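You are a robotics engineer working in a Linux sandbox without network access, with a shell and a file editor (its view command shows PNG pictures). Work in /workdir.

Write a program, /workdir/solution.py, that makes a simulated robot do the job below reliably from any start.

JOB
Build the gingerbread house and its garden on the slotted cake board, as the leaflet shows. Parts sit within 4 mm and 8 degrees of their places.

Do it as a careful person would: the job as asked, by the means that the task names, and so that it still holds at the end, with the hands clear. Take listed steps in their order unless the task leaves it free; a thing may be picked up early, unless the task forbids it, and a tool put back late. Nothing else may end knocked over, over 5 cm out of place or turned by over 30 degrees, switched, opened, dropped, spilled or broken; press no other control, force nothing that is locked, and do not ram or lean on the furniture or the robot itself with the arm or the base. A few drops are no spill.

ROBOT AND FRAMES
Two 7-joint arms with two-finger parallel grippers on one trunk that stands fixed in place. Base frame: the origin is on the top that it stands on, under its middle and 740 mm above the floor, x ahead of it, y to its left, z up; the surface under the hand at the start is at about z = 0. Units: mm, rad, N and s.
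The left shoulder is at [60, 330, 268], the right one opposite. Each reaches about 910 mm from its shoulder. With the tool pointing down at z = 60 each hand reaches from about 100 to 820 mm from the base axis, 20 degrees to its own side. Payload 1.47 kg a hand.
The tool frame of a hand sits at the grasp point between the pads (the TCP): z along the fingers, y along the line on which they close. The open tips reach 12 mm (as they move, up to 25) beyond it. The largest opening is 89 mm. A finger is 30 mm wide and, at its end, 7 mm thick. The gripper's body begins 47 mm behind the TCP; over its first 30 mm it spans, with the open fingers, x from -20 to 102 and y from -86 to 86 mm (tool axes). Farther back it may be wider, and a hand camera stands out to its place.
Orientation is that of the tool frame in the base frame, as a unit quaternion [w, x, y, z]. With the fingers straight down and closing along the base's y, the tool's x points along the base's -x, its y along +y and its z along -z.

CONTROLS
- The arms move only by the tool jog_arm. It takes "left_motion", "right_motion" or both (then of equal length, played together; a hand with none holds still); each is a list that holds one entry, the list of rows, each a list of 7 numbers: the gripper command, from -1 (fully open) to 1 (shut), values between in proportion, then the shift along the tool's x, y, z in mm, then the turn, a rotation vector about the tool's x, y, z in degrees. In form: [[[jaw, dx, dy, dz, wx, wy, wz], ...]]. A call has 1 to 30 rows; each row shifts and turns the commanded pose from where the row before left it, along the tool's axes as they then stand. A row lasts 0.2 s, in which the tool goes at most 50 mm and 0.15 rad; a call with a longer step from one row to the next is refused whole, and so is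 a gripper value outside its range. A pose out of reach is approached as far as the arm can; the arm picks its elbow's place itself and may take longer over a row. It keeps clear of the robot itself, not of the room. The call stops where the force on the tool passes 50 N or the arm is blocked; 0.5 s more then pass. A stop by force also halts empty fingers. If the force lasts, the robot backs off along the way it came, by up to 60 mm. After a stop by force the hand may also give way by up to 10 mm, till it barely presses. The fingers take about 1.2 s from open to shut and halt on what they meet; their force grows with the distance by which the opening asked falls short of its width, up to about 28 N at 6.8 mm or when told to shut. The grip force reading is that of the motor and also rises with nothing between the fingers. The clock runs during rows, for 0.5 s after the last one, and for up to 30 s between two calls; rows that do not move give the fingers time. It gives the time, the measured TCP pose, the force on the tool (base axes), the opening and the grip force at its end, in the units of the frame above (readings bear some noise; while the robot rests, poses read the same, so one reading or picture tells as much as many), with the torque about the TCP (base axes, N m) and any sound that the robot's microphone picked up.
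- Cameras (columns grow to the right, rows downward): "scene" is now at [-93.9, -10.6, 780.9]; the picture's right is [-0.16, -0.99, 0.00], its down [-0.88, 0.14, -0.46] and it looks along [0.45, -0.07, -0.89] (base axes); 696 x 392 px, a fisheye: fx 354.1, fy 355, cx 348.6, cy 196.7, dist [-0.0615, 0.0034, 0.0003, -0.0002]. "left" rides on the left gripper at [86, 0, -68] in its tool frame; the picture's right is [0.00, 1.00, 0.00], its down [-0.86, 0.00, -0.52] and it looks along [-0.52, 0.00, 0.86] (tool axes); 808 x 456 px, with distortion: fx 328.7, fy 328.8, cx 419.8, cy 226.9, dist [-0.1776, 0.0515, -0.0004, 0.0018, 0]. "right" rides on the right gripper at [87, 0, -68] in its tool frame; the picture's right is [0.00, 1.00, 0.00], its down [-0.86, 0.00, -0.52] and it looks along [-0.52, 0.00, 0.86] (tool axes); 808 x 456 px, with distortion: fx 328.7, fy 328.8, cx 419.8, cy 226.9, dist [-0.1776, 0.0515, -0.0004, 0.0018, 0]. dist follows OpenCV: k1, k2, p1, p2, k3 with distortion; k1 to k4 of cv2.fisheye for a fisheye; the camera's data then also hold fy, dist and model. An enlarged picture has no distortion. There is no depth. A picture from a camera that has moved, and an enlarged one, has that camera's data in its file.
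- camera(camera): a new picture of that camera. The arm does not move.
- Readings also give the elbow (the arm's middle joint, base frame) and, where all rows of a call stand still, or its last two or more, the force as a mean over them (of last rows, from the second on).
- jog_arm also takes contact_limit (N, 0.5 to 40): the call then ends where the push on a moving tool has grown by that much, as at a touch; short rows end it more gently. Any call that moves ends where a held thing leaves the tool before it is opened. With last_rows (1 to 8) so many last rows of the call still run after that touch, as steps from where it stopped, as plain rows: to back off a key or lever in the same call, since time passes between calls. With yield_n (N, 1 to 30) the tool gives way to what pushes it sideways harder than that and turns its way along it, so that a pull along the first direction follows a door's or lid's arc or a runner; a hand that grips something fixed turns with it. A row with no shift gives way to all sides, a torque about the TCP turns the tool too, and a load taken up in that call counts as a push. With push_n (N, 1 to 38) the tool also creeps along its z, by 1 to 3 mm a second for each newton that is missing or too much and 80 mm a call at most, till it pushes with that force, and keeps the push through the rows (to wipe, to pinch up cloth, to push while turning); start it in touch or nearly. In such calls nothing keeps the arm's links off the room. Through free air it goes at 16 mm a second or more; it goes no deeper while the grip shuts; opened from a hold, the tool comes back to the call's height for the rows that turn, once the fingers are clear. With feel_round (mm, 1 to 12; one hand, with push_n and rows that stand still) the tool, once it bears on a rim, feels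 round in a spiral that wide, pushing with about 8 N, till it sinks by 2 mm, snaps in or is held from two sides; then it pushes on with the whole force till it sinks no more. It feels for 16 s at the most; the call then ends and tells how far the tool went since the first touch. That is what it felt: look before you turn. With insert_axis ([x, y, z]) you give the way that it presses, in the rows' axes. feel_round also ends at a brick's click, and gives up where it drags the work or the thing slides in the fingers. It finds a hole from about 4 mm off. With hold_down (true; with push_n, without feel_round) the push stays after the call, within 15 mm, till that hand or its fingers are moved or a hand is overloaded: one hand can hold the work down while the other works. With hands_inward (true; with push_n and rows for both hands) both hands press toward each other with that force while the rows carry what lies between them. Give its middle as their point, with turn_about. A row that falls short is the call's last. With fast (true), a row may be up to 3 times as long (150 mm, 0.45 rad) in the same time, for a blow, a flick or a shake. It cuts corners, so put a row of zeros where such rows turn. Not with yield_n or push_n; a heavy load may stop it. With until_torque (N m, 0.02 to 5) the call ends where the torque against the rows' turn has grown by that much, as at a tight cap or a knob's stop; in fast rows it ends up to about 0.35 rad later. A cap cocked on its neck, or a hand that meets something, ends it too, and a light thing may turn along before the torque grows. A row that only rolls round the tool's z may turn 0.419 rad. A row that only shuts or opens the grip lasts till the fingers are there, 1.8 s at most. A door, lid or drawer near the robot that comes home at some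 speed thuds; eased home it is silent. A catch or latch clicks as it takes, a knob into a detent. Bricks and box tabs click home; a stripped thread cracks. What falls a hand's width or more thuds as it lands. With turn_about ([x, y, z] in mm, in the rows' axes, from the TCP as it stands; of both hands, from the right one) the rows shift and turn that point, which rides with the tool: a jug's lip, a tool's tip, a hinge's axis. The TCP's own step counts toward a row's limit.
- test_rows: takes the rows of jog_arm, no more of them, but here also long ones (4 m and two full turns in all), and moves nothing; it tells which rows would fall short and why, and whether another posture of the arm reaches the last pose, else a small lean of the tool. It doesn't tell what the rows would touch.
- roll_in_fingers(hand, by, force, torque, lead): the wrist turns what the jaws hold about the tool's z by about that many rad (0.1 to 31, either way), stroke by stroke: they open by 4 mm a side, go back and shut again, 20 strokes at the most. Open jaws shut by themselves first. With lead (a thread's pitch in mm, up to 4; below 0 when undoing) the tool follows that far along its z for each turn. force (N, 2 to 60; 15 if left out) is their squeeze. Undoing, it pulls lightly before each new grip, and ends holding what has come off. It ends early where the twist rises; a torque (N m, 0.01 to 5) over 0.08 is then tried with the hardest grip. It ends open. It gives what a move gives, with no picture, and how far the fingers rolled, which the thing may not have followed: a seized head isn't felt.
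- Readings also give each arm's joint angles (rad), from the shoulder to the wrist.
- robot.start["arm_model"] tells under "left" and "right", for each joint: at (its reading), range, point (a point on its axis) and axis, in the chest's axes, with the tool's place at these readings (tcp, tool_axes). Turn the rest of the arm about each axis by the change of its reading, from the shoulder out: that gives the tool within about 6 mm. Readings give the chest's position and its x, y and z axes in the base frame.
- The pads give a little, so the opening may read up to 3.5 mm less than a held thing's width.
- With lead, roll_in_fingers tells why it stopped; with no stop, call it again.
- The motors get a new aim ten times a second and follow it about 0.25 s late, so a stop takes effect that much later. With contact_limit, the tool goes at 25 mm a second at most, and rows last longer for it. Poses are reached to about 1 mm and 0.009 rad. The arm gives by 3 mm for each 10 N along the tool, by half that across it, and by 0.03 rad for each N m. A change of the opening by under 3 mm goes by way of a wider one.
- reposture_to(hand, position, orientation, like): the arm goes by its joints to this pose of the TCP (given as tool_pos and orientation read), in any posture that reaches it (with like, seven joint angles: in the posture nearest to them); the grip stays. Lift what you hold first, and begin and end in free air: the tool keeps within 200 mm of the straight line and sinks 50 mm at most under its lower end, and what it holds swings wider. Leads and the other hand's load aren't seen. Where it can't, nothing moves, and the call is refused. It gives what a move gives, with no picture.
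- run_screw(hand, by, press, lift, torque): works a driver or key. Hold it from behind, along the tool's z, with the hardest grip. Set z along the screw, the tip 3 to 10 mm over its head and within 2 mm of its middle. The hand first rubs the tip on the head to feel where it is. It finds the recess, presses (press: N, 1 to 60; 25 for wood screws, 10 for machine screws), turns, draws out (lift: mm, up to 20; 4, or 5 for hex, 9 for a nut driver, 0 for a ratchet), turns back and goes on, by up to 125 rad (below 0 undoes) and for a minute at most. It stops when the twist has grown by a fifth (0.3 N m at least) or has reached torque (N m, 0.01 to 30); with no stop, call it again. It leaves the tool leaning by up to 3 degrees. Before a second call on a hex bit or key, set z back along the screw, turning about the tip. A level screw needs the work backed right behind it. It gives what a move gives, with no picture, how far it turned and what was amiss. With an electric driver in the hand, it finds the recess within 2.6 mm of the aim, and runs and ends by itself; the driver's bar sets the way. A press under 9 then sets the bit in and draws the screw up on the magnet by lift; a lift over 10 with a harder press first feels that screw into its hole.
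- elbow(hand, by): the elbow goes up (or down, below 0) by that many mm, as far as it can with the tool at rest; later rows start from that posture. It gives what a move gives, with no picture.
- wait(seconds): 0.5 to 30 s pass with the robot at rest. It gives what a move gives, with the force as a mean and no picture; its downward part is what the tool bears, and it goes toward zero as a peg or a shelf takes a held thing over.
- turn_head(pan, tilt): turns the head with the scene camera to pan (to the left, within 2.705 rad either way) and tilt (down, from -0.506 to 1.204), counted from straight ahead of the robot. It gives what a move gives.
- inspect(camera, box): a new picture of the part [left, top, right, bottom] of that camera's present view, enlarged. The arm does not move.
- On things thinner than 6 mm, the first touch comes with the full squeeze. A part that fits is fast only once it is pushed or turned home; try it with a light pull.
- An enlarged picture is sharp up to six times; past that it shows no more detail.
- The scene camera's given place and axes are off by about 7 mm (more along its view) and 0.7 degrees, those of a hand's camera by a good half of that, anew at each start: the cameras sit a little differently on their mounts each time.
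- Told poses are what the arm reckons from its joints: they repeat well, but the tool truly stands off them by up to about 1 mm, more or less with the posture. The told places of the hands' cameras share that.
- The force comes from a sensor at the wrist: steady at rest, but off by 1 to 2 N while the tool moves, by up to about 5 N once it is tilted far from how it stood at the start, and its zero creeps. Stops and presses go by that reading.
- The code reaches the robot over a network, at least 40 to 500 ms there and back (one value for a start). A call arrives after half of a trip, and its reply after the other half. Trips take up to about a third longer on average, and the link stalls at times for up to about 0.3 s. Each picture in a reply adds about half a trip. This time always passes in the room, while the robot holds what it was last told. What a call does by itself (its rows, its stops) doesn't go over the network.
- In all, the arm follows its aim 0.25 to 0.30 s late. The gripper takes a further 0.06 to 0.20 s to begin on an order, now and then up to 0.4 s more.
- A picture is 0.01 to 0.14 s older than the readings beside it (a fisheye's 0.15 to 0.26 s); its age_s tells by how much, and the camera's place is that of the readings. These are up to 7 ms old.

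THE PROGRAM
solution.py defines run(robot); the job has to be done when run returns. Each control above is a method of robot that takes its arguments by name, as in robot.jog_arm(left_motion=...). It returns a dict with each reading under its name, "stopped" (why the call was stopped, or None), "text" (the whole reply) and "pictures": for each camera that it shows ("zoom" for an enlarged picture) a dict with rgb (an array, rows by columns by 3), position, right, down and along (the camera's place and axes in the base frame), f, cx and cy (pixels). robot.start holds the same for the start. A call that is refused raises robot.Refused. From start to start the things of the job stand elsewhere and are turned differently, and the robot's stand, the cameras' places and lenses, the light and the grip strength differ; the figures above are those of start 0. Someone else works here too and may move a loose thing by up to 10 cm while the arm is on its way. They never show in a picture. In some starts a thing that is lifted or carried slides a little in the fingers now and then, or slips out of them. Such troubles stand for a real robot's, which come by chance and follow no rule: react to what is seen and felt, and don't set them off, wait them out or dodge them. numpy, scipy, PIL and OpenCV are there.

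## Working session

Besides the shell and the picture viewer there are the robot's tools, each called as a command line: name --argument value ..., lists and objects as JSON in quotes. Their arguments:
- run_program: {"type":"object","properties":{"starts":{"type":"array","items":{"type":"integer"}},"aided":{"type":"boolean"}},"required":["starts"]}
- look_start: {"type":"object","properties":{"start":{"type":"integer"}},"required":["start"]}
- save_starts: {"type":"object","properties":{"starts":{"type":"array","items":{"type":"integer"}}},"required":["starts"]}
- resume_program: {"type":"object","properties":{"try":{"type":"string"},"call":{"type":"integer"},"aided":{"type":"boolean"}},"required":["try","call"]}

Start 0 reads:
time: 0.0
left_tool_pos: [349.3, 177.3, 339.0]
left_orientation: [0.0, 0.0, 1.0, 0.0]
left_contact_force: [0.0, 0.0, 0.0]
left_moment: [0.0, 0.0, 0.0]
left_width: 88.9
left_grip_force: 0.0
left_joint angles: [1.077, -0.581, -0.429, 2.194, -0.232, 1.489, -2.41]
left_elbow: [22.3, 447.1, 539.1]
right_tool_pos: [445.2, -126.3, 255.7]
right_orientation: [0.0, 0.0, 1.0, 0.0]
right_contact_force: [0.0, 0.0, 0.0]
right_moment: [0.0, 0.0, 0.0]
right_width: 88.9
right_grip_force: 0.1
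right_joint angles: [0.728, -0.133, -0.229, 2.103, -0.033, 1.169, -2.628]
right_elbow: [76.8, -330.9, 565.0]
chest position: [0.1, 0.2, 267.9]
chest axes: [[1.0, 0.0, 0.0], [0.0, 1.0, 0.0], [0.0, 0.0, 1.0]]
head pan, tilt: [-0.159, 1.098]
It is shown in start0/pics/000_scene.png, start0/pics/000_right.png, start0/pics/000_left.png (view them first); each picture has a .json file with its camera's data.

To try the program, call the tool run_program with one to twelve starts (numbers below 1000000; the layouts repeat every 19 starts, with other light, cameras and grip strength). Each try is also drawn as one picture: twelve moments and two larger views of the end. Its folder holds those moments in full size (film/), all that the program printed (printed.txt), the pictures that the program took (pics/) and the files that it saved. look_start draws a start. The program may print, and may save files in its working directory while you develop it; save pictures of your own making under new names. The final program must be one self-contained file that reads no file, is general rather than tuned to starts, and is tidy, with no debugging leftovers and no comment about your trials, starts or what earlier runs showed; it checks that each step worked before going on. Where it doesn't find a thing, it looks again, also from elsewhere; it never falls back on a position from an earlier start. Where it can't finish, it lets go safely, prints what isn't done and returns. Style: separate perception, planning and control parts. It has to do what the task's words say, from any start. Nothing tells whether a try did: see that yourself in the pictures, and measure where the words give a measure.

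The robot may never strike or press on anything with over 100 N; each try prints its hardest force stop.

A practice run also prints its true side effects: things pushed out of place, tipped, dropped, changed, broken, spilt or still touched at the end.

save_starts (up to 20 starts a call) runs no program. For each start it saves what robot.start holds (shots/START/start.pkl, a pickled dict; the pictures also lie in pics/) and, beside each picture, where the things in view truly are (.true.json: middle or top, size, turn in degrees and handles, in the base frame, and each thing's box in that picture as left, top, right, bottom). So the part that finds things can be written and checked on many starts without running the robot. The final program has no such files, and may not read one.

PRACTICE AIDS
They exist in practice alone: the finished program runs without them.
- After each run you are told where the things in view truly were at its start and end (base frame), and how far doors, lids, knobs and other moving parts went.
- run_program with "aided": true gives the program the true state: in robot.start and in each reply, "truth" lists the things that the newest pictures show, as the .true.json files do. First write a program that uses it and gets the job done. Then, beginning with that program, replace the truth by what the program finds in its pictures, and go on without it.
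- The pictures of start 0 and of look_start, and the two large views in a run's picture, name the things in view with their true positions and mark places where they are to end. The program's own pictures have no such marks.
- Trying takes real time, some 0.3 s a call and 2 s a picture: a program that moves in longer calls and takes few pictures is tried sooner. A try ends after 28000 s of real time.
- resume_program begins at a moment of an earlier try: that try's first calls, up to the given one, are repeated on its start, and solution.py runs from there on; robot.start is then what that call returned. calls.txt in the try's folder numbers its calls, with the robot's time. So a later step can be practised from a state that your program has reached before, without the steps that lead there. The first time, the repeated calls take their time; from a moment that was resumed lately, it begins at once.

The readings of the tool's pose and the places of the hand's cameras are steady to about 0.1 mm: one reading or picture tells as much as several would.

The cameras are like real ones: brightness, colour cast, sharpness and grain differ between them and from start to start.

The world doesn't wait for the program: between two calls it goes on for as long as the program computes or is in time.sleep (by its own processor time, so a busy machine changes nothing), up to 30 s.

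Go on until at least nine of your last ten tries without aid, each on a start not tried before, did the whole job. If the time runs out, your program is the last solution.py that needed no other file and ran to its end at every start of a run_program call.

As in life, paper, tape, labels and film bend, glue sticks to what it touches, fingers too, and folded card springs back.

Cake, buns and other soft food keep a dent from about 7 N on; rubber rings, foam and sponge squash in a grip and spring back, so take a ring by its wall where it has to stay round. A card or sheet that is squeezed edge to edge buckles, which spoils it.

```bash
cd /workdir; ls -laR . | head -60; cat start0/pics/*.json; nproc; free -g; python3 -V; pip list 2>/dev/null
```

```text
.:
total 16
drwxr-xr-x  4 agent agent 4096 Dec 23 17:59 .
drwxr-xr-x 22 root  root  4096 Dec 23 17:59 ..
drwxr-xr-x  2 agent agent 4096 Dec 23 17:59 pics
drwxr-xr-x  3 agent agent 4096 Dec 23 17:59 start0

./pics:
total 8
drwxr-xr-x 2 agent agent 4096 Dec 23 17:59 .
drwxr-xr-x 4 agent agent 4096 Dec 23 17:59 ..

./start0:
total 12
drwxr-xr-x 3 agent agent 4096 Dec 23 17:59 .
drwxr-xr-x 4 agent agent 4096 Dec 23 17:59 ..
drwxr-xr-x 2 agent agent 4096 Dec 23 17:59 pics

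./start0/pics:
total 1380
drwxr-xr-x 2 agent agent   4096 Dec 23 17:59 .
drwxr-xr-x 3 agent agent   4096 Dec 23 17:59 ..
-rw-r--r-- 1 agent agent    271 Jan  1  1970 000_left.json
-rw-r--r-- 1 agent agent 505145 Jan  1  1970 000_left.png
-rw-r--r-- 1 agent agent    270 Jan  1  1970 000_right.json
-rw-r--r-- 1 agent agent 506608 Jan  1  1970 000_right.png
-rw-r--r-- 1 agent agent    273 Jan  1  1970 000_scene.json
-rw-r--r-- 1 agent agent 375581 Jan  1  1970 000_scene.png
{"position": [262.7, 177.3, 406.5], "right": [-0.0006, 1.0, -0.0007], "down": [0.8566, 0.0009, 0.516], "along": [0.516, -0.0003, -0.8566], "f": 328.7, "cx": 419.8, "cy": 226.9, "fy": 328.8, "dist": [-0.1776, 0.0515, -0.0004, 0.0018, 0], "model": "radial", "age_s": 0.028}{"position": [358.0, -126.0, 324.3], "right": [-0.0018, 1.0, -0.0012], "down": [0.8561, 0.0022, 0.5168], "along": [0.5168, 0.0, -0.8561], "f": 328.7, "cx": 419.8, "cy": 226.9, "fy": 328.8, "dist": [-0.1776, 0.0515, -0.0004, 0.0018, 0], "model": "radial", "age_s": 0.019}{"position": [-93.9, -10.6, 780.9], "right": [-0.1579, -0.9875, 0.0], "down": [-0.8791, 0.1405, -0.4554], "along": [0.4497, -0.0719, -0.8903], "f": 354.1, "cx": 348.6, "cy": 196.7, "fy": 355.0, "dist": [-0.0615, 0.0034, 0.0003, -0.0002], "model": "fisheye", "age_s": 0.173}2
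               total        used        free      shared  buff/cache   available
Mem:               3           0           3           0           0           3
Swap:              0           0           0
Python 3.13.15
```

View /workdir/start0/pics/000_scene.png

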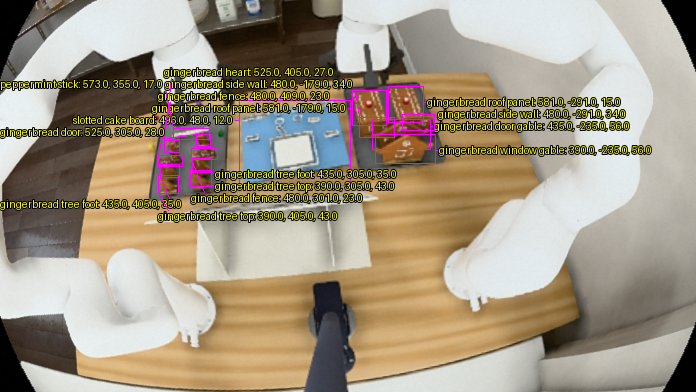

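View /workdir/start0/pics/000_right.png

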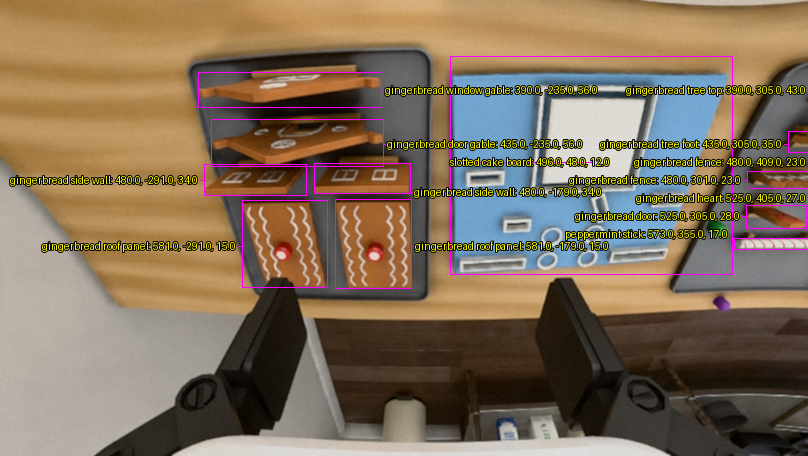

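View /workdir/start0/pics/000_left.png

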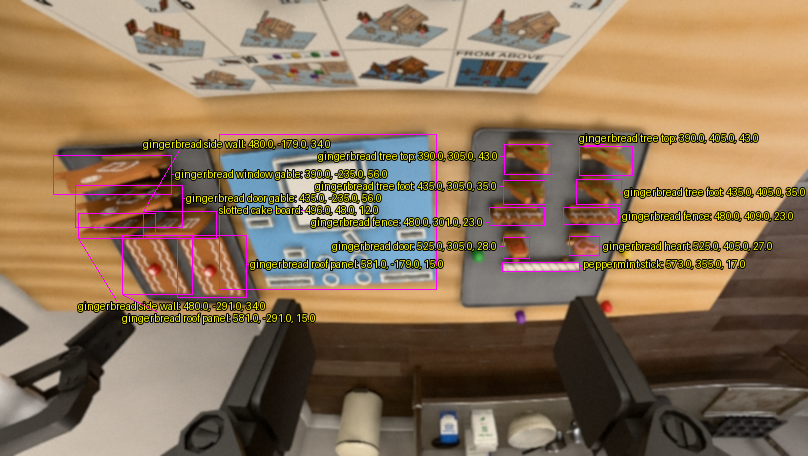

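save_starts --starts '[0,1,2,3,4,5,6,7,8,9,10,11,12,13,14,15,16,17,18]'

```text
shots/0: start.pkl, pics/000_scene.true.json, pics/000_right.true.json, pics/000_left.true.json
shots/1: start.pkl, pics/000_scene.true.json, pics/000_right.true.json, pics/000_left.true.json
shots/2: start.pkl, pics/000_scene.true.json, pics/000_right.true.json, pics/000_left.true.json
shots/3: start.pkl, pics/000_scene.true.json, pics/000_right.true.json, pics/000_left.true.json
shots/4: start.pkl, pics/000_scene.true.json, pics/000_right.true.json, pics/000_left.true.json
shots/5: start.pkl, pics/000_scene.true.json, pics/000_right.true.json, pics/000_left.true.json
shots/6: start.pkl, pics/000_scene.true.json, pics/000_right.true.json, pics/000_left.true.json
shots/7: start.pkl, pics/000_scene.true.json, pics/000_right.true.json, pics/000_left.true.json
shots/8: start.pkl, pics/000_scene.true.json, pics/000_right.true.json, pics/000_left.true.json
shots/9: start.pkl, pics/000_scene.true.json, pics/000_right.true.json, pics/000_left.true.json
shots/10: start.pkl, pics/000_scene.true.json, pics/000_right.true.json, pics/000_left.true.json
shots/11: start.pkl, pics/000_scene.true.json, pics/000_right.true.json, pics/000_left.true.json
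shots/12: start.pkl, pics/000_scene.true.json, pics/000_right.true.json, pics/000_left.true.json
shots/13: start.pkl, pics/000_scene.true.json, pics/000_right.true.json, pics/000_left.true.json
shots/14: start.pkl, pics/000_scene.true.json, pics/000_right.true.json, pics/000_left.true.json
shots/15: start.pkl, pics/000_scene.true.json, pics/000_right.true.json, pics/000_left.true.json
shots/16: start.pkl, pics/000_scene.true.json, pics/000_right.true.json, pics/000_left.true.json
shots/17: start.pkl, pics/000_scene.true.json, pics/000_right.true.json, pics/000_left.true.json
shots/18: start.pkl, pics/000_scene.true.json, pics/000_right.true.json, pics/000_left.true.json
```

look_start --start 1

```text
time: 0.0
left_tool_pos: [439.9, 143.4, 269.5]
left_orientation: [0.0, 0.0, 1.0, 0.0]
left_contact_force: [0.0, 0.0, 0.0]
left_moment: [0.0, 0.0, 0.0]
left_width: 88.7
left_grip_force: 0.0
left_joint angles: [0.698, -0.183, -0.225, 2.112, -0.044, 1.21, -2.649]
left_elbow: [65.2, 341.1, 565.0]
right_tool_pos: [357.4, -160.1, 344.3]
right_orientation: [0.0, 0.0, 1.0, 0.0]
right_contact_force: [0.0, 0.0, 0.0]
right_moment: [0.0, 0.0, 0.0]
right_width: 88.7
right_grip_force: 0.1
right_joint angles: [1.018, -0.501, -0.375, 2.142, -0.18, 1.473, -2.438]
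right_elbow: [25.1, -424.0, 548.0]
chest position: [0.0, -0.1, 268.0]
chest axes: [[1.0, -0.0002, 0.0], [0.0002, 1.0, 0.0], [0.0, 0.0, 1.0]]
head pan, tilt: [0.195, 0.894]
pictures: runs/002_start1/pics/000_scene.png, runs/002_start1/pics/000_right.png, runs/002_start1/pics/000_left.png
```

```bash
cd /workdir; ls shots/0 shots/0/pics; cat shots/0/pics/000_scene.true.json; echo; python3 -c "
import pickle
d=pickle.load(open('shots/0/start.pkl','rb'))
for k,v in d.items():
    if k=='pictures':
        for c,p in v.items(): print(c,{kk:(vv if kk!='rgb' else vv.shape) for kk,vv in p.items()})
    else: print(k,v)
"; python3 -c "
import numpy,scipy,cv2,PIL;print(numpy.__version__,scipy.__version__,cv2.__version__,PIL.__version__)"; python3 -c "import matplotlib"; python3 -c "import mujoco"; which gcc g++
```

```text
shots/0:
pics
start.pkl

shots/0/pics:
000_left.json
000_left.png
000_left.true.json
000_right.json
000_right.png
000_right.true.json
000_scene.json
000_scene.png
000_scene.true.json
{"time_s": 0.0, "things": [{"name": "slotted cake board", "centre": [496.0, 48.0, 12.0], "size": [280.0, 230.0, 23.0], "yaw": 93.0, "tilt": 0, "foot_top_z": [0.0, 23.0], "box": [239, 100, 350, 185]}, {"name": "gingerbread door gable", "centre": [435.0, -235.0, 56.0], "size": [155.0, 7.0, 105.0], "yaw": 90.0, "tilt": 0, "foot_top_z": [4.0, 109.0], "box": [372, 119, 430, 149]}, {"name": "gingerbread window gable", "centre": [390.0, -235.0, 56.0], "size": [155.0, 7.0, 105.0], "yaw": 90.0, "tilt": 0, "foot_top_z": [4.0, 109.0], "box": [375, 134, 435, 163]}, {"name": "gingerbread side wall", "centre": [480.0, -291.0, 34.0], "size": [85.0, 7.0, 60.0], "yaw": 90.0, "tilt": 0, "foot_top_z": [4.0, 65.0], "box": [402, 114, 434, 130]}, {"name": "gingerbread roof panel", "centre": [581.0, -291.0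, 15.0], "size": [82.0, 124.0, 21.0], "yaw": 90.0, "tilt": 0, "foot_top_z": [4.0, 25.0], "box": [388, 86, 423, 122]}, {"name": "gingerbread tree foot", "centre": [435.0, 305.0, 35.0], "size": [54.0, 7.0, 62.0], "yaw": 90.0, "tilt": 0, "foot_top_z": [4.0, 66.0], "box": [192, 158, 211, 172]}, {"name": "gingerbread tree top", "centre": [390.0, 305.0, 43.0], "size": [54.0, 7.0, 78.0], "yaw": 90.0, "tilt": 0, "foot_top_z": [4.0, 82.0], "box": [190, 170, 211, 186]}, {"name": "gingerbread fence", "centre": [480.0, 301.0, 23.0], "size": [70.0, 7.0, 37.0], "yaw": 90.0, "tilt": 0, "foot_top_z": [4.0, 41.0], "box": [191, 148, 217, 159]}, {"name": "gingerbread side wall", "centre": [480.0, -179.0, 34.0], "size": [85.0, 7.0, 60.0], "yaw": 90.0, "tilt": 0, "foot_top_z": [4.0, 65.0], "box": [359, 117, 394, 137]}, {"name": "gingerbread roof panel", "centre": [581.0, -179.0, 15.0], "size": [82.0, 124.0, 21.0], "yaw": 90.0, "tilt": 0, "foot_top_z": [4.0, 25.0], "box": [352, 90, 386, 125]}, {"name": "gingerbread tree foot", "centre": [435.0, 405.0, 35.0], "size": [54.0, 7.0, 62.0], "yaw": 90.0, "tilt": 0, "foot_top_z": [4.0, 66.0], "box": [160, 164, 179, 177]}, {"name": "gingerbread tree top", "centre": [390.0, 405.0, 43.0], "size": [54.0, 7.0, 78.0], "yaw": 90.0, "tilt": 0, "foot_top_z": [4.0, 82.0], "box": [158, 175, 178, 193]}, {"name": "gingerbread fence", "centre": [480.0, 409.0, 23.0], "size": [70.0, 7.0, 37.0], "yaw": 90.0, "tilt": 0, "foot_top_z": [4.0, 41.0], "box": [158, 155, 182, 166]}, {"name": "gingerbread door", "centre": [525.0, 305.0, 28.0], "size": [27.0, 7.0, 48.0], "yaw": 90.0, "tilt": 0, "foot_top_z": [4.0, 52.0], "box": [196, 134, 210, 146]}, {"name": "gingerbread heart", "centre": [525.0, 405.0, 27.0], "size": [40.0, 7.0, 45.0], "yaw": 90.0, "tilt": 0, "foot_top_z": [4.0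, 49.0], "box": [164, 140, 179, 152]}, {"name": "peppermint stick", "centre": [573.0, 355.0, 17.0], "size": [12.0, 12.0, 120.0], "yaw": 0.0, "tilt": 90, "foot_top_z": [11.0, 23.0], "box": [173, 128, 209, 139]}]}
stopped None
text time: 0.0
left_tool_pos: [349.3, 177.3, 339.0]
left_orientation: [0.0, 0.0, 1.0, 0.0]
left_contact_force: [0.0, 0.0, 0.0]
left_moment: [0.0, 0.0, 0.0]
left_width: 88.9
left_grip_force: 0.0
left_joint angles: [1.077, -0.581, -0.429, 2.194, -0.232, 1.489, -2.41]
left_elbow: [22.3, 447.1, 539.1]
right_tool_pos: [445.2, -126.3, 255.7]
right_orientation: [0.0, 0.0, 1.0, 0.0]
right_contact_force: [0.0, 0.0, 0.0]
right_moment: [0.0, 0.0, 0.0]
right_width: 88.9
right_grip_force: 0.1
right_joint angles: [0.728, -0.133, -0.229, 2.103, -0.033, 1.169, -2.628]
right_elbow: [76.8, -330.9, 565.0]
chest position: [0.1, 0.2, 267.9]
chest axes: [[1.0, 0.0, 0.0], [0.0, 1.0, 0.0], [0.0, 0.0, 1.0]]
head pan, tilt: [-0.159, 1.098]
time 0.0
left_tool_pos [349.3, 177.3, 339.0]
left_orientation [0.0, 0.0, 1.0, 0.0]
left_contact_force [0.0, 0.0, 0.0]
left_moment [0.0, 0.0, 0.0]
left_width 88.9
left_grip_force 0.0
left_joint angles [1.077, -0.581, -0.429, 2.194, -0.232, 1.489, -2.41]
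left_elbow [22.3, 447.1, 539.1]
right_tool_pos [445.2, -126.3, 255.7]
right_orientation [0.0, 0.0, 1.0, 0.0]
right_contact_force [0.0, 0.0, 0.0]
right_moment [0.0, 0.0, 0.0]
right_width 88.9
right_grip_force 0.1
right_joint angles [0.728, -0.133, -0.229, 2.103, -0.033, 1.169, -2.628]
right_elbow [76.8, -330.9, 565.0]
chest position [0.1, 0.2, 267.9]
chest axes [[1.0, 0.0, 0.0], [0.0, 1.0, 0.0], [0.0, 0.0, 1.0]]
head pan, tilt [-0.159, 1.098]
scene {'position': array([-93.9, -10.6, 780.9]), 'right': array([-0.1579, -0.9875,  0.    ]), 'down': array([-0.8791,  0.1405, -0.4554]), 'along': array([ 0.4497, -0.0719, -0.8903]), 'f': 354.1, 'cx': 348.6, 'cy': 196.7, 'fy': 355.0, 'dist': array([-0.0615,  0.0034,  0.0003, -0.0002]), 'model': 'fisheye', 'age_s': 0.173, 'rgb': (392, 696, 3)}
right {'position': array([ 358. , -126. ,  324.3]), 'right': array([-0.0018,  1.    , -0.0012]), 'down': array([0.8561, 0.0022, 0.5168]), 'along': array([ 0.5168,  0.    , -0.8561]), 'f': 328.7, 'cx': 419.8, 'cy': 226.9, 'fy': 328.8, 'dist': array([-0.1776,  0.0515, -0.0004,  0.0018,  0.    ]), 'model': 'radial', 'age_s': 0.019, 'rgb': (456, 808, 3)}
left {'position': array([262.7, 177.3, 406.5]), 'right': array([-6.e-04,  1.e+00, -7.e-04]), 'down': array([0.8566, 0.0009, 0.516 ]), 'along': array([ 5.160e-01, -3.000e-04, -8.566e-01]), 'f': 328.7, 'cx': 419.8, 'cy': 226.9, 'fy': 328.8, 'dist': array([-0.1776,  0.0515, -0.0004,  0.0018,  0.    ]), 'model': 'radial', 'age_s': 0.028, 'rgb': (456, 808, 3)}
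arm_model {'left': {'at': [1.07739, -0.58102, -0.4297, 2.19423, -0.23126, 1.48807, -2.41082], 'range': [[-3.05433, 3.05433], [-2.02458, 2.05949], [-3.05433, 3.05433], [-0.05236, 3.15905], [-3.05433, 3.05433], [-1.65806, 3.10669], [-3.05433, 3.05433]], 'point': [[60.0, 330.0, 0.0], [60.0, 330.0, 0.0], [-16.2, 471.7, 244.9], [22.0, 446.9, 271.1], [292.6, 228.0, 317.9], [292.6, 228.0, 317.9], [349.1, 177.3, 220.9]], 'axis': [[0.0, 0.0, -1.0], [0.8807, 0.4736, 0.0], [0.26, -0.4835, -0.8359], [0.6357, 0.7373, -0.2287], [-0.7419, 0.6654, 0.0829], [0.6677, 0.7445, -0.0003], [0.0004, 0.0, 1.0]], 'slides': [False, False, False, False, False, False, False], 'tcp': [349.1, 177.3, 71.1], 'tool_axes': [[-1.0, 0.0004, 0.0004], [0.0004, 1.0, 0.0], [-0.0004, 0.0, -1.0]]}, 'right': {'at': [0.72745, -0.13352, -0.22881, 2.1026, -0.03299, 1.16937, -2.62881], 'range': [[-3.05433, 3.05433], [-2.02458, 2.05949], [-3.05433, 3.05433], [-0.05236, 3.15905], [-3.05433, 3.05433], [-1.65806, 3.10669], [-3.05433, 3.05433]], 'point': [[60.0, -330.0, 0.0], [60.0, -330.0, 0.0], [30.9, -355.9, 290.4], [76.6, -331.1, 297.2], [378.9, -163.6, 234.6], [378.9, -163.6, 234.6], [445.1, -126.3, 137.6]], 'axis': [[0.0, 0.0, 1.0], [-0.6649, 0.7469, 0.0], [-0.0994, -0.0885, 0.9911], [-0.4797, 0.8769, 0.0302], [0.8018, 0.4521, -0.3909], [-0.4912, 0.871, -0.0002], [-0.0001, -0.0003, -1.0]], 'slides': [False, False, False, False, False, False, False], 'tcp': [445.1, -126.4, -12.2], 'tool_axes': [[-1.0, -0.0007, 0.0001], [-0.0007, 1.0, -0.0003], [-0.0001, -0.0003, -1.0]]}}
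2.3.5 1.16.1 4.12.0 12.3.0Traceback (most recent call last):
  File "<string>", line 1, in <module>
    import matplotlib
ModuleNotFoundError: No module named 'matplotlib'
which: no gcc in (/usr/local/sbin:/usr/local/bin:/usr/sbin:/usr/bin:/sbin:/bin)
which: no g++ in (/usr/local/sbin:/usr/local/bin:/usr/sbin:/usr/bin:/sbin:/bin)
```

View /workdir/runs/002_start1/pics/000_scene.png

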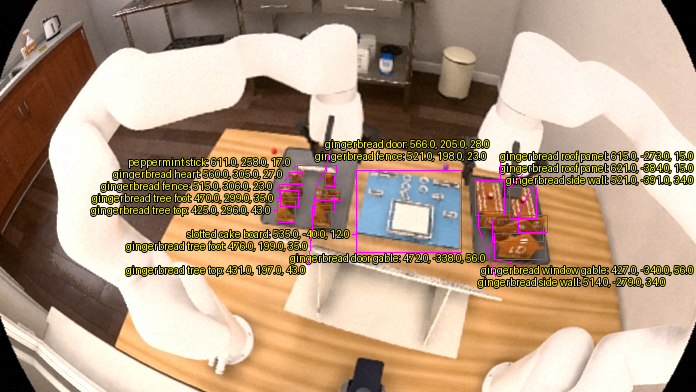

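View /workdir/runs/002_start1/pics/000_right.png

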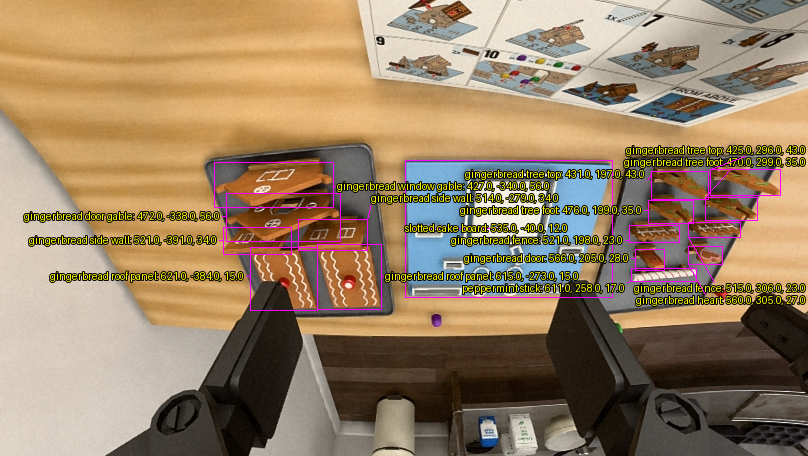

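```bash
cd /workdir; mkdir -p v; python3 -c "
import json,glob,pickle,numpy as np,cv2
for s in range(19):
    th={}
    for c in ['scene','left','right']:
        for t in json.load(open(f'shots/{s}/pics/000_{c}.true.json'))['things']:
            th[(t['name'],tuple(t['centre']))]=t
    print(s,len(th))
    for k,t in sorted(th.items()):
        if s<2 or any(x in k[0] for x in ['board','door gable','stick','gum']): print('   ',t['name'],t['centre'],t['size'],t['yaw'],t['tilt'],{a:b for a,b in t.items() if a not in ['name','centre','size','yaw','tilt','box']})
ims=[]
for s in range(19):
    d=pickle.load(open(f'shots/{s}/start.pkl','rb'))
    ims.append(d['pictures']['scene']['rgb'][:,:,::-1])
ims.append(ims[0]*0)
for k in range(0,20,10):
    cv2.imwrite(f'v/scenes{k}.png',np.vstack([np.hstack(ims[k+i*2:k+i*2+2]) for i in range(5)]))
"
```

```text
0 16
    gingerbread door [525.0, 305.0, 28.0] [27.0, 7.0, 48.0] 90.0 0 {'foot_top_z': [4.0, 52.0]}
    gingerbread door gable [435.0, -235.0, 56.0] [155.0, 7.0, 105.0] 90.0 0 {'foot_top_z': [4.0, 109.0]}
    gingerbread fence [480.0, 301.0, 23.0] [70.0, 7.0, 37.0] 90.0 0 {'foot_top_z': [4.0, 41.0]}
    gingerbread fence [480.0, 409.0, 23.0] [70.0, 7.0, 37.0] 90.0 0 {'foot_top_z': [4.0, 41.0]}
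    gingerbread heart [525.0, 405.0, 27.0] [40.0, 7.0, 45.0] 90.0 0 {'foot_top_z': [4.0, 49.0]}
    gingerbread roof panel [581.0, -291.0, 15.0] [82.0, 124.0, 21.0] 90.0 0 {'foot_top_z': [4.0, 25.0]}
    gingerbread roof panel [581.0, -179.0, 15.0] [82.0, 124.0, 21.0] 90.0 0 {'foot_top_z': [4.0, 25.0]}
    gingerbread side wall [480.0, -291.0, 34.0] [85.0, 7.0, 60.0] 90.0 0 {'foot_top_z': [4.0, 65.0]}
    gingerbread side wall [480.0, -179.0, 34.0] [85.0, 7.0, 60.0] 90.0 0 {'foot_top_z': [4.0, 65.0]}
    gingerbread tree foot [435.0, 305.0, 35.0] [54.0, 7.0, 62.0] 90.0 0 {'foot_top_z': [4.0, 66.0]}
    gingerbread tree foot [435.0, 405.0, 35.0] [54.0, 7.0, 62.0] 90.0 0 {'foot_top_z': [4.0, 66.0]}
    gingerbread tree top [390.0, 305.0, 43.0] [54.0, 7.0, 78.0] 90.0 0 {'foot_top_z': [4.0, 82.0]}
    gingerbread tree top [390.0, 405.0, 43.0] [54.0, 7.0, 78.0] 90.0 0 {'foot_top_z': [4.0, 82.0]}
    gingerbread window gable [390.0, -235.0, 56.0] [155.0, 7.0, 105.0] 90.0 0 {'foot_top_z': [4.0, 109.0]}
    peppermint stick [573.0, 355.0, 17.0] [12.0, 12.0, 120.0] 0.0 90 {'foot_top_z': [11.0, 23.0]}
    slotted cake board [496.0, 48.0, 12.0] [280.0, 230.0, 23.0] 93.0 0 {'foot_top_z': [0.0, 23.0]}
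1 16
    gingerbread door [566.0, 205.0, 28.0] [27.0, 7.0, 48.0] 93.0 0 {'foot_top_z': [4.0, 52.0]}
    gingerbread door gable [472.0, -338.0, 56.0] [155.0, 7.0, 105.0] 94.0 0 {'foot_top_z': [4.0, 109.0]}
    gingerbread fence [515.0, 306.0, 23.0] [70.0, 7.0, 37.0] 93.0 0 {'foot_top_z': [4.0, 41.0]}
    gingerbread fence [521.0, 198.0, 23.0] [70.0, 7.0, 37.0] 93.0 0 {'foot_top_z': [4.0, 41.0]}
    gingerbread heart [560.0, 305.0, 27.0] [40.0, 7.0, 45.0] 93.0 0 {'foot_top_z': [4.0, 49.0]}
    gingerbread roof panel [615.0, -273.0, 15.0] [82.0, 124.0, 21.0] 94.0 0 {'foot_top_z': [4.0, 25.0]}
    gingerbread roof panel [621.0, -384.0, 15.0] [82.0, 124.0, 21.0] 94.0 0 {'foot_top_z': [4.0, 25.0]}
    gingerbread side wall [514.0, -279.0, 34.0] [85.0, 7.0, 60.0] 94.0 0 {'foot_top_z': [4.0, 65.0]}
    gingerbread side wall [521.0, -391.0, 34.0] [85.0, 7.0, 60.0] 94.0 0 {'foot_top_z': [4.0, 65.0]}
    gingerbread tree foot [470.0, 299.0, 35.0] [54.0, 7.0, 62.0] 93.0 0 {'foot_top_z': [4.0, 66.0]}
    gingerbread tree foot [476.0, 199.0, 35.0] [54.0, 7.0, 62.0] 93.0 0 {'foot_top_z': [4.0, 66.0]}
    gingerbread tree top [425.0, 296.0, 43.0] [54.0, 7.0, 78.0] 93.0 0 {'foot_top_z': [4.0, 82.0]}
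    gingerbread tree top [431.0, 197.0, 43.0] [54.0, 7.0, 78.0] 93.0 0 {'foot_top_z': [4.0, 82.0]}
    gingerbread window gable [427.0, -340.0, 56.0] [155.0, 7.0, 105.0] 94.0 0 {'foot_top_z': [4.0, 109.0]}
    peppermint stick [611.0, 258.0, 17.0] [12.0, 12.0, 120.0] 3.0 90 {'foot_top_z': [11.0, 23.0]}
    slotted cake board [535.0, -40.0, 12.0] [280.0, 230.0, 23.0] 90.0 0 {'foot_top_z': [0.0, 23.0]}
2 16
    gingerbread door gable [435.0, -285.0, 56.0] [155.0, 7.0, 105.0] 90.0 0 {'foot_top_z': [4.0, 109.0]}
    peppermint stick [573.0, 305.0, 17.0] [12.0, 12.0, 120.0] 0.0 90 {'foot_top_z': [11.0, 23.0]}
    slotted cake board [519.0, 1.0, 12.0] [280.0, 230.0, 23.0] 86.0 0 {'foot_top_z': [0.0, 23.0]}
3 16
    gingerbread door gable [485.0, -285.0, 56.0] [155.0, 7.0, 105.0] 90.0 0 {'foot_top_z': [4.0, 109.0]}
    peppermint stick [623.0, 305.0, 17.0] [12.0, 12.0, 120.0] 0.0 90 {'foot_top_z': [11.0, 23.0]}
    slotted cake board [549.0, -7.0, 12.0] [280.0, 230.0, 23.0] 91.0 0 {'foot_top_z': [0.0, 23.0]}
4 16
    gingerbread door gable [435.0, -285.0, 56.0] [155.0, 7.0, 105.0] 90.0 0 {'foot_top_z': [4.0, 109.0]}
    peppermint stick [555.0, 296.0, 17.0] [12.0, 12.0, 120.0] 3.0 90 {'foot_top_z': [11.0, 23.0]}
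    slotted cake board [493.0, -4.0, 12.0] [280.0, 230.0, 23.0] 89.0 0 {'foot_top_z': [0.0, 23.0]}
5 16
    gingerbread door gable [471.0, -340.0, 56.0] [155.0, 7.0, 105.0] 91.0 0 {'foot_top_z': [4.0, 109.0]}
    peppermint stick [623.0, 255.0, 17.0] [12.0, 12.0, 120.0] 1.0 90 {'foot_top_z': [11.0, 23.0]}
    slotted cake board [539.0, -49.0, 12.0] [280.0, 230.0, 23.0] 89.0 0 {'foot_top_z': [0.0, 23.0]}
6 16
    gingerbread door gable [423.0, -280.0, 56.0] [155.0, 7.0, 105.0] 88.0 0 {'foot_top_z': [4.0, 109.0]}
    peppermint stick [573.0, 305.0, 17.0] [12.0, 12.0, 120.0] 1.0 90 {'foot_top_z': [11.0, 23.0]}
    slotted cake board [499.0, 12.0, 12.0] [280.0, 230.0, 23.0] 86.0 0 {'foot_top_z': [0.0, 23.0]}
7 16
    gingerbread door gable [493.0, -339.0, 56.0] [155.0, 7.0, 105.0] 91.0 0 {'foot_top_z': [4.0, 109.0]}
    peppermint stick [623.0, 254.0, 17.0] [12.0, 12.0, 120.0] -2.0 90 {'foot_top_z': [11.0, 23.0]}
    slotted cake board [560.0, -36.0, 12.0] [280.0, 230.0, 23.0] 86.0 0 {'foot_top_z': [0.0, 23.0]}
8 16
    gingerbread door gable [481.0, -386.0, 56.0] [155.0, 7.0, 105.0] 88.0 0 {'foot_top_z': [4.0, 109.0]}
    peppermint stick [623.0, 205.0, 17.0] [12.0, 12.0, 120.0] 0.0 90 {'foot_top_z': [11.0, 23.0]}
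    slotted cake board [535.0, -90.0, 12.0] [280.0, 230.0, 23.0] 90.0 0 {'foot_top_z': [0.0, 23.0]}
9 16
    gingerbread door gable [435.0, -335.0, 56.0] [155.0, 7.0, 105.0] 90.0 0 {'foot_top_z': [4.0, 109.0]}
    peppermint stick [573.0, 255.0, 17.0] [12.0, 12.0, 120.0] 180.0 90 {'foot_top_z': [11.0, 23.0]}
    slotted cake board [497.0, -34.0, 12.0] [280.0, 230.0, 23.0] 86.0 0 {'foot_top_z': [0.0, 23.0]}
10 16
    gingerbread door gable [481.0, -304.0, 56.0] [155.0, 7.0, 105.0] 90.0 0 {'foot_top_z': [4.0, 109.0]}
    peppermint stick [623.0, 255.0, 17.0] [12.0, 12.0, 120.0] 0.0 90 {'foot_top_z': [11.0, 23.0]}
    slotted cake board [580.0, -25.0, 12.0] [280.0, 230.0, 23.0] 91.0 0 {'foot_top_z': [0.0, 23.0]}
11 16
    gingerbread door gable [470.0, -286.0, 56.0] [155.0, 7.0, 105.0] 91.0 0 {'foot_top_z': [4.0, 109.0]}
    peppermint stick [623.0, 305.0, 17.0] [12.0, 12.0, 120.0] 0.0 90 {'foot_top_z': [11.0, 23.0]}
    slotted cake board [538.0, 1.0, 12.0] [280.0, 230.0, 23.0] 89.0 0 {'foot_top_z': [0.0, 23.0]}
12 16
    gingerbread door gable [487.0, -221.0, 56.0] [155.0, 7.0, 105.0] 90.0 0 {'foot_top_z': [4.0, 109.0]}
    peppermint stick [623.0, 355.0, 17.0] [12.0, 12.0, 120.0] 0.0 90 {'foot_top_z': [11.0, 23.0]}
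    slotted cake board [551.0, 72.0, 12.0] [280.0, 230.0, 23.0] 88.0 0 {'foot_top_z': [0.0, 23.0]}
13 16
    gingerbread door gable [430.0, -274.0, 56.0] [155.0, 7.0, 105.0] 89.0 0 {'foot_top_z': [4.0, 109.0]}
    peppermint stick [581.0, 295.0, 17.0] [12.0, 12.0, 120.0] 0.0 90 {'foot_top_z': [11.0, 23.0]}
    slotted cake board [493.0, 10.0, 12.0] [280.0, 230.0, 23.0] 87.0 0 {'foot_top_z': [0.0, 23.0]}
14 16
    gingerbread door gable [485.0, -335.0, 56.0] [155.0, 7.0, 105.0] 90.0 0 {'foot_top_z': [4.0, 109.0]}
    peppermint stick [623.0, 255.0, 17.0] [12.0, 12.0, 120.0] 1.0 90 {'foot_top_z': [11.0, 23.0]}
    slotted cake board [568.0, -52.0, 12.0] [280.0, 230.0, 23.0] 90.0 0 {'foot_top_z': [0.0, 23.0]}
15 16
    gingerbread door gable [417.0, -275.0, 56.0] [155.0, 7.0, 105.0] 87.0 0 {'foot_top_z': [4.0, 109.0]}
    peppermint stick [573.0, 305.0, 17.0] [12.0, 12.0, 120.0] 180.0 90 {'foot_top_z': [11.0, 23.0]}
    slotted cake board [508.0, 12.0, 12.0] [280.0, 230.0, 23.0] 86.0 0 {'foot_top_z': [0.0, 23.0]}
16 16
    gingerbread door gable [431.0, -273.0, 56.0] [155.0, 7.0, 105.0] 91.0 0 {'foot_top_z': [4.0, 109.0]}
    peppermint stick [573.0, 305.0, 17.0] [12.0, 12.0, 120.0] 1.0 90 {'foot_top_z': [11.0, 23.0]}
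    slotted cake board [514.0, 17.0, 12.0] [280.0, 230.0, 23.0] 95.0 0 {'foot_top_z': [0.0, 23.0]}
17 16
    gingerbread door gable [379.0, -358.0, 56.0] [155.0, 7.0, 105.0] 90.0 0 {'foot_top_z': [4.0, 109.0]}
    peppermint stick [523.0, 205.0, 17.0] [12.0, 12.0, 120.0] 1.0 90 {'foot_top_z': [11.0, 23.0]}
    slotted cake board [455.0, -77.0, 12.0] [280.0, 230.0, 23.0] 92.0 0 {'foot_top_z': [0.0, 23.0]}
18 16
    gingerbread door gable [427.0, -348.0, 56.0] [155.0, 7.0, 105.0] 93.0 0 {'foot_top_z': [4.0, 109.0]}
    peppermint stick [580.0, 250.0, 17.0] [12.0, 12.0, 120.0] 0.0 90 {'foot_top_z': [11.0, 23.0]}
    slotted cake board [532.0, -32.0, 12.0] [280.0, 230.0, 23.0] 90.0 0 {'foot_top_z': [0.0, 23.0]}
```

View /workdir/v/scenes0.png

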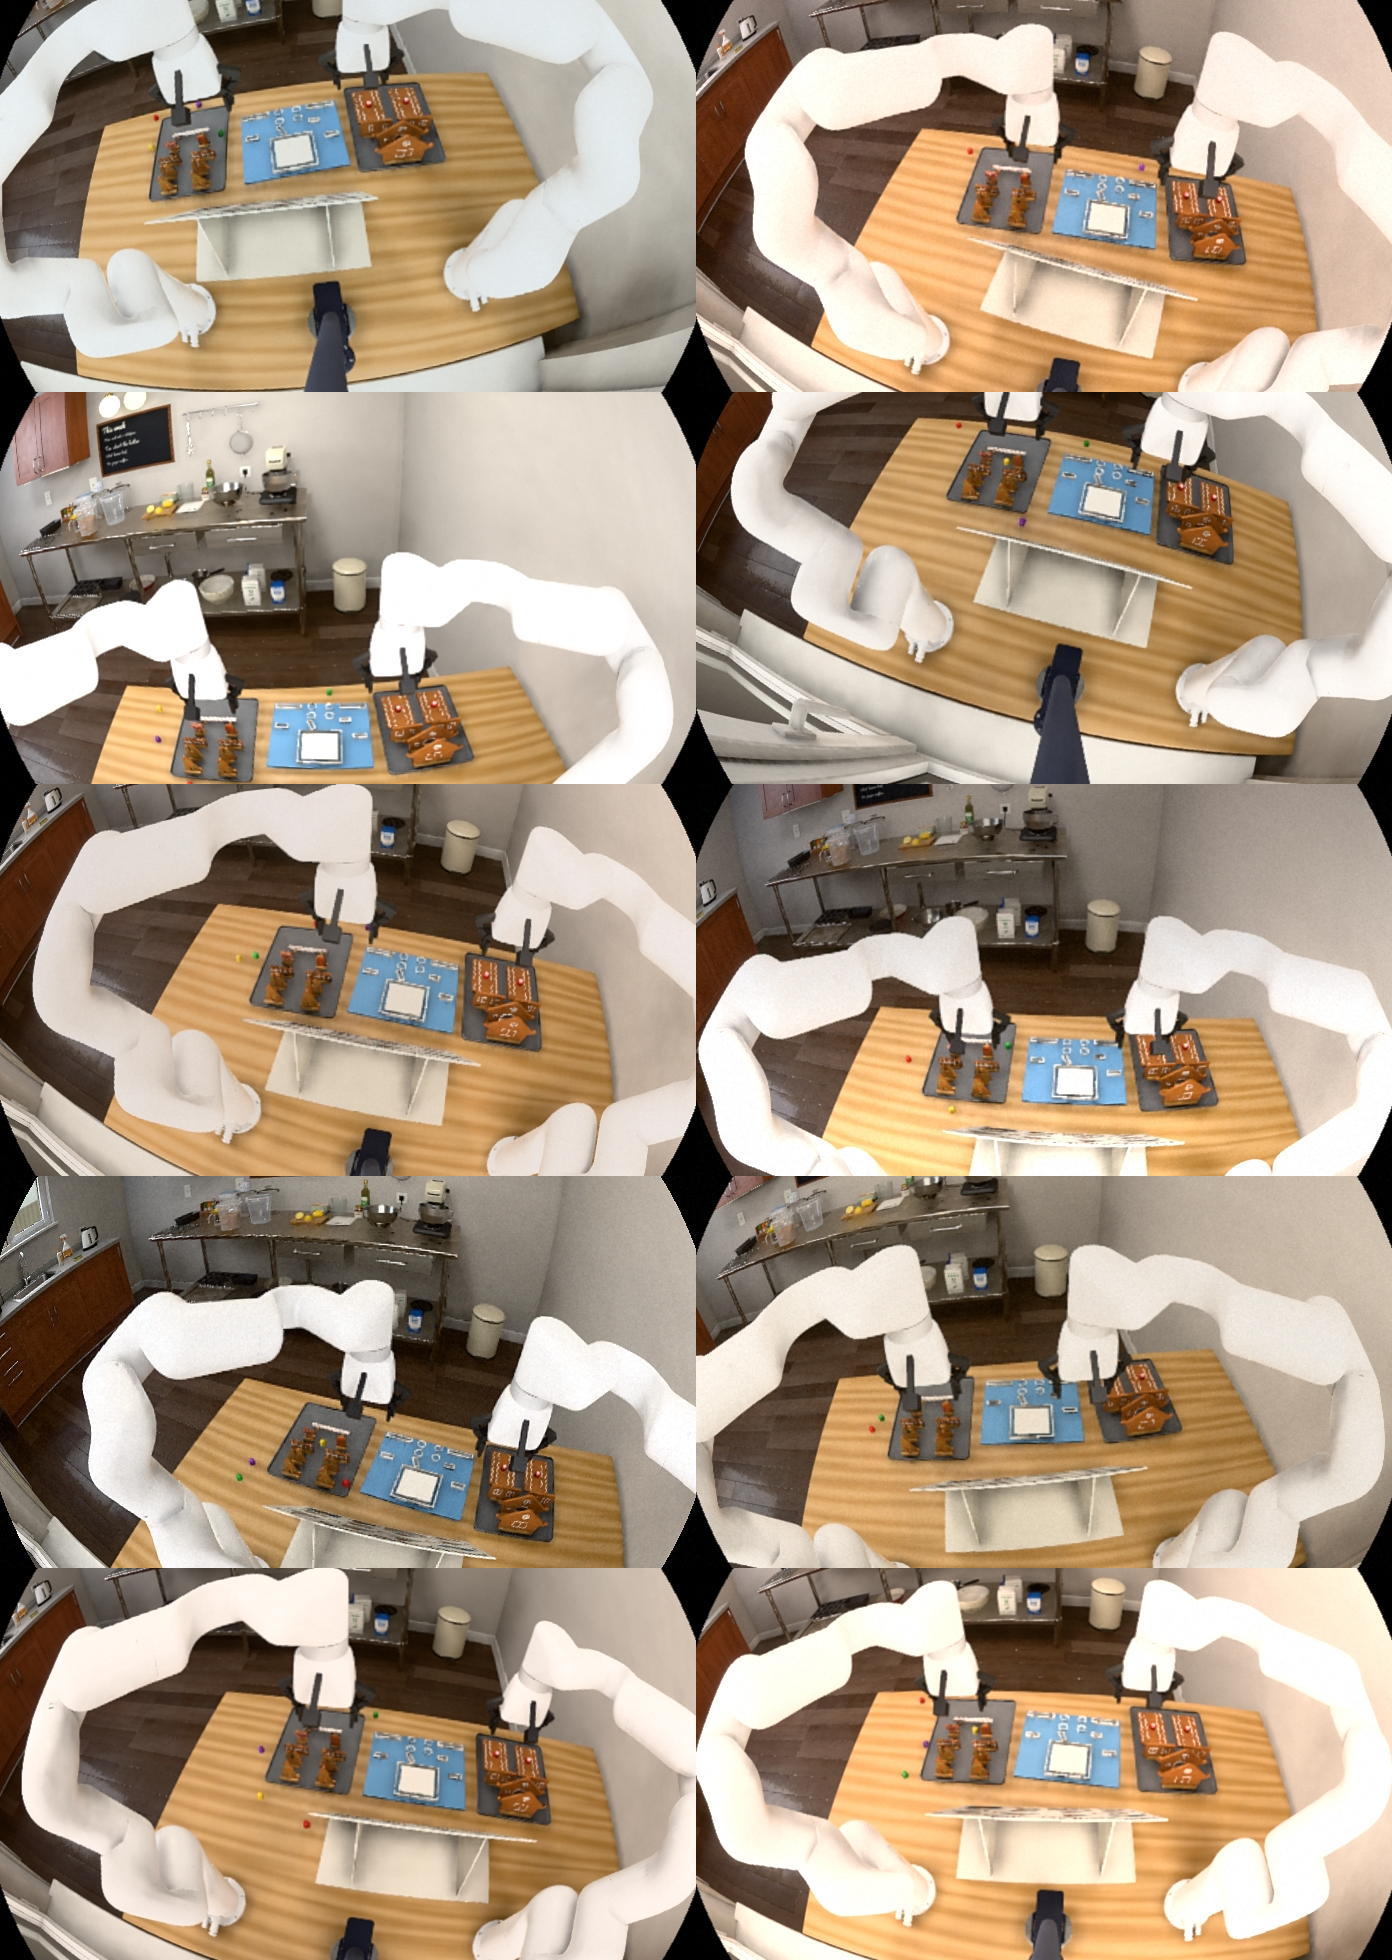

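```bash
cd /workdir; cat > explib.py <<'EOF'
import numpy as np, cv2, pickle, json
from scipy.spatial.transform import Rotation as Rot
R0=np.diag([-1.,1,-1])
def Rz(a): return Rot.from_euler('z',a,degrees=True).as_matrix()
def Ry(a): return Rot.from_euler('y',a,degrees=True).as_matrix()
def Rx(a): return Rot.from_euler('x',a,degrees=True).as_matrix()
def q2R(q): return Rot.from_quat([q[1],q[2],q[3],q[0]]).as_matrix()
def down(yaw,pitch=0): return Rz(yaw)@R0@Ry(pitch)
class Arm:
    def __init__(s,robot,side):
        s.r=robot;s.side=side;s.last=robot.start
        s.p=np.array(robot.start[side+'_tool_pos'],float);s.R=q2R(robot.start[side+'_orientation']);s.jaw=-1
    def rows(s,wps,step=45,rstep=8):
        rows=[];p,R=s.p.copy(),s.R.copy()
        for (P,Q) in wps:
            P=np.array(P,float)
            rv=Rot.from_matrix(R.T@Q).as_rotvec(degrees=True)
            n=int(max(1,np.ceil(np.linalg.norm(P-p)/step),np.ceil(np.linalg.norm(rv)/rstep)))
            d=(P-p)/n
            for i in range(n):
                rows.append([s.jaw]+list(R.T@d)+list(rv/n))
                R=R@Rot.from_rotvec(rv/n,degrees=True).as_matrix();p=p+d
        return [[float(x) for x in r] for r in rows],p,R
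    def go(s,wps,step=45,**kw):
        rows,p,R=s.rows(wps,step)
        for i in range(0,len(rows),30):
            s.last=s.r.jog_arm(**{s.side+'_motion':[rows[i:i+30]]},**kw)
            if s.last['stopped']: print('STOPPED',s.last['stopped']);break
        s.p,s.R=p,R
        mp=np.array(s.last[s.side+'_tool_pos']);mR=q2R(s.last[s.side+'_orientation'])
        print(s.side,'at',mp,'err',np.round(mp-p,1),np.round(Rot.from_matrix(R.T@mR).as_rotvec(degrees=True),2),'t',s.last['time'],s.last[s.side+'_joint angles'],'F',s.last[s.side+'_contact_force'],list(s.last['pictures']))
        if s.last['stopped']: s.p,s.R=mp,mR
        return s.last
EOF
cat > exp1.py <<'EOF'
def run(robot):
    L=Arm(robot,'left');Rr=Arm(robot,'right')
    Rr.go([([445,-330,300],down(0))])
    r=L.go([([450,177,339],down(90)),([500,100,339],down(180))])
    print(r['text'])
    robot.camera(camera='left')
    L.go([([500,90,260],down(180,-25))])
    r=robot.camera(camera='left')
    print(r['text'])
    for y in range(3):
        for x in range(3):
            r=robot.inspect(camera='left',box=[150+x*180,y*130,150+x*180+200,y*130+150])
    print(r['text'],{k:v for k,v in r['pictures']['zoom'].items() if k!='rgb'},r['pictures']['zoom']['rgb'].shape)
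EOF
cat explib.py exp1.py > solution.py
```

```text
(no output)
```

run_program --starts '[0]' --aided true

```text
start 0: the program ran to its end; ended at 12 s after 14 calls; force stops 0; side effects: none; picture: runs/003_start0/film.png
truly, at the start (base frame, mm): slotted cake board middle [496.0, 48.0, 12.0], turned 93.0 degrees; gingerbread door gable middle [435.0, -235.0, 56.0], turned 90.0 degrees; gingerbread window gable middle [390.0, -235.0, 56.0], turned 90.0 degrees; gingerbread side wall middle [480.0, -291.0, 34.0], turned 90.0 degrees; gingerbread roof panel middle [581.0, -291.0, 15.0], turned 90.0 degrees; gingerbread tree foot middle [435.0, 305.0, 35.0], turned 90.0 degrees; gingerbread tree top middle [390.0, 305.0, 43.0], turned 90.0 degrees; gingerbread fence middle [480.0, 301.0, 23.0], turned 90.0 degrees; gingerbread side wall middle [480.0, -179.0, 34.0], turned 90.0 degrees; gingerbread roof panel middle [581.0, -179.0, 15.0], turned 90.0 degrees; gingerbread tree foot middle [435.0, 405.0, 35.0], turned 90.0 degrees; gingerbread tree top middle [390.0, 405.0, 43.0], turned 90.0 degrees; gingerbread fence middle [480.0, 409.0, 23.0], turned 90.0 degrees; gingerbread door middle [525.0, 305.0, 28.0], turned 90.0 degrees; gingerbread heart middle [525.0, 405.0, 27.0], turned 90.0 degrees; peppermint stick middle [573.0, 355.0, 17.0], turned 0.0 degrees
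truly, at the end (base frame, mm): slotted cake board middle [496.0, 48.0, 12.0], turned 93.0 degrees; gingerbread door gable middle [435.0, -235.0, 56.0], turned 90.0 degrees; gingerbread window gable middle [390.0, -235.0, 56.0], turned 90.0 degrees; gingerbread side wall middle [480.0, -291.0, 34.0], turned 90.0 degrees; gingerbread roof panel middle [581.0, -291.0, 15.0], turned 90.0 degrees; gingerbread tree foot middle [435.0, 305.0, 35.0], turned 90.0 degrees; gingerbread tree top middle [390.0, 305.0, 43.0], turned 90.0 degrees; gingerbread fence middle [480.0, 301.0, 23.0], turned 90.0 degrees; gingerbread side wall middle [480.0, -179.0, 34.0], turned 90.0 degrees; gingerbread roof panel middle [581.0, -179.0, 15.0], turned 90.0 degrees; gingerbread tree foot middle [435.0, 405.0, 35.0], turned 90.0 degrees; gingerbread tree top middle [390.0, 405.0, 43.0], turned 90.0 degrees; gingerbread fence middle [480.0, 409.0, 23.0], turned 90.0 degrees; gingerbread door middle [525.0, 305.0, 28.0], turned 90.0 degrees; gingerbread heart middle [525.0, 405.0, 27.0], turned 90.0 degrees; peppermint stick middle [573.0, 355.0, 17.0], turned 0.0 degrees
right at [ 445.1 -329.5  300.7] err [0.1 0.5 0.7] [0. 0. 0.] t 2.4 [0.534, -0.36, -0.454, 2.152, -0.161, 1.318, -2.995] F [0.0, 0.0, 0.1] []
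left at [499.5 100.1 339.6] err [-0.5  0.1  0.6] [ 0.11 -0.   -0.11] t 7.9 [0.716, 0.063, -0.244, 1.648, 0.014, 1.433, 0.473] F [0.1, -0.1, 0.0] []
time: 7.9
left_tool_pos: [499.5, 100.1, 339.6]
left_orientation: [-0.001, 1.0, 0.001, 0.0]
left_contact_force: [0.1, -0.1, 0.0]
left_moment: [0.01, 0.0, -0.01]
left_width: 88.9
left_grip_force: 0.0
left_joint angles: [0.716, 0.063, -0.244, 1.648, 0.014, 1.433, 0.473]
left_elbow: [120.9, 294.1, 557.1]
right_tool_pos: [445.1, -329.4, 300.7]
right_orientation: [0.0, 0.0, 1.0, 0.0]
right_contact_force: [0.1, -0.1, -0.1]
right_moment: [0.02, 0.02, 0.0]
right_width: 88.9
right_grip_force: 0.0
right_joint angles: [0.534, -0.36, -0.454, 2.152, -0.161, 1.318, -2.995]
right_elbow: [21.2, -380.1, 559.1]
left joints allow a turn about the tool's z of: [3.491, -2.618]
chest position: [0.1, 0.2, 267.9]
chest axes: [[1.0, -0.0001, 0.0], [0.0001, 1.0, 0.0], [0.0, 0.0, 1.0]]
head pan, tilt: [-0.159, 1.098]
left at [499.8  90.  259.6] err [-0.2  0.  -0.4] [ 0.22  0.04 -0.05] t 9.7 [0.637, 0.464, -0.309, 1.332, 0.276, 1.782, 0.33] F [0.1, -0.2, 0.3] []
taken
2.51 times; it has an f, cx and cy of its own {'position': array([607. ,  89.7, 284.4]), 'right': array([-0.0012, -1.    , -0.0021]), 'down': array([-0.5571, -0.0012,  0.8304]), 'along': array([-0.8304,  0.0022, -0.5571]), 'f': 825.7, 'cx': -137.0, 'cy': -84.5, 'age_s': 0.039} (455, 808, 3)
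```

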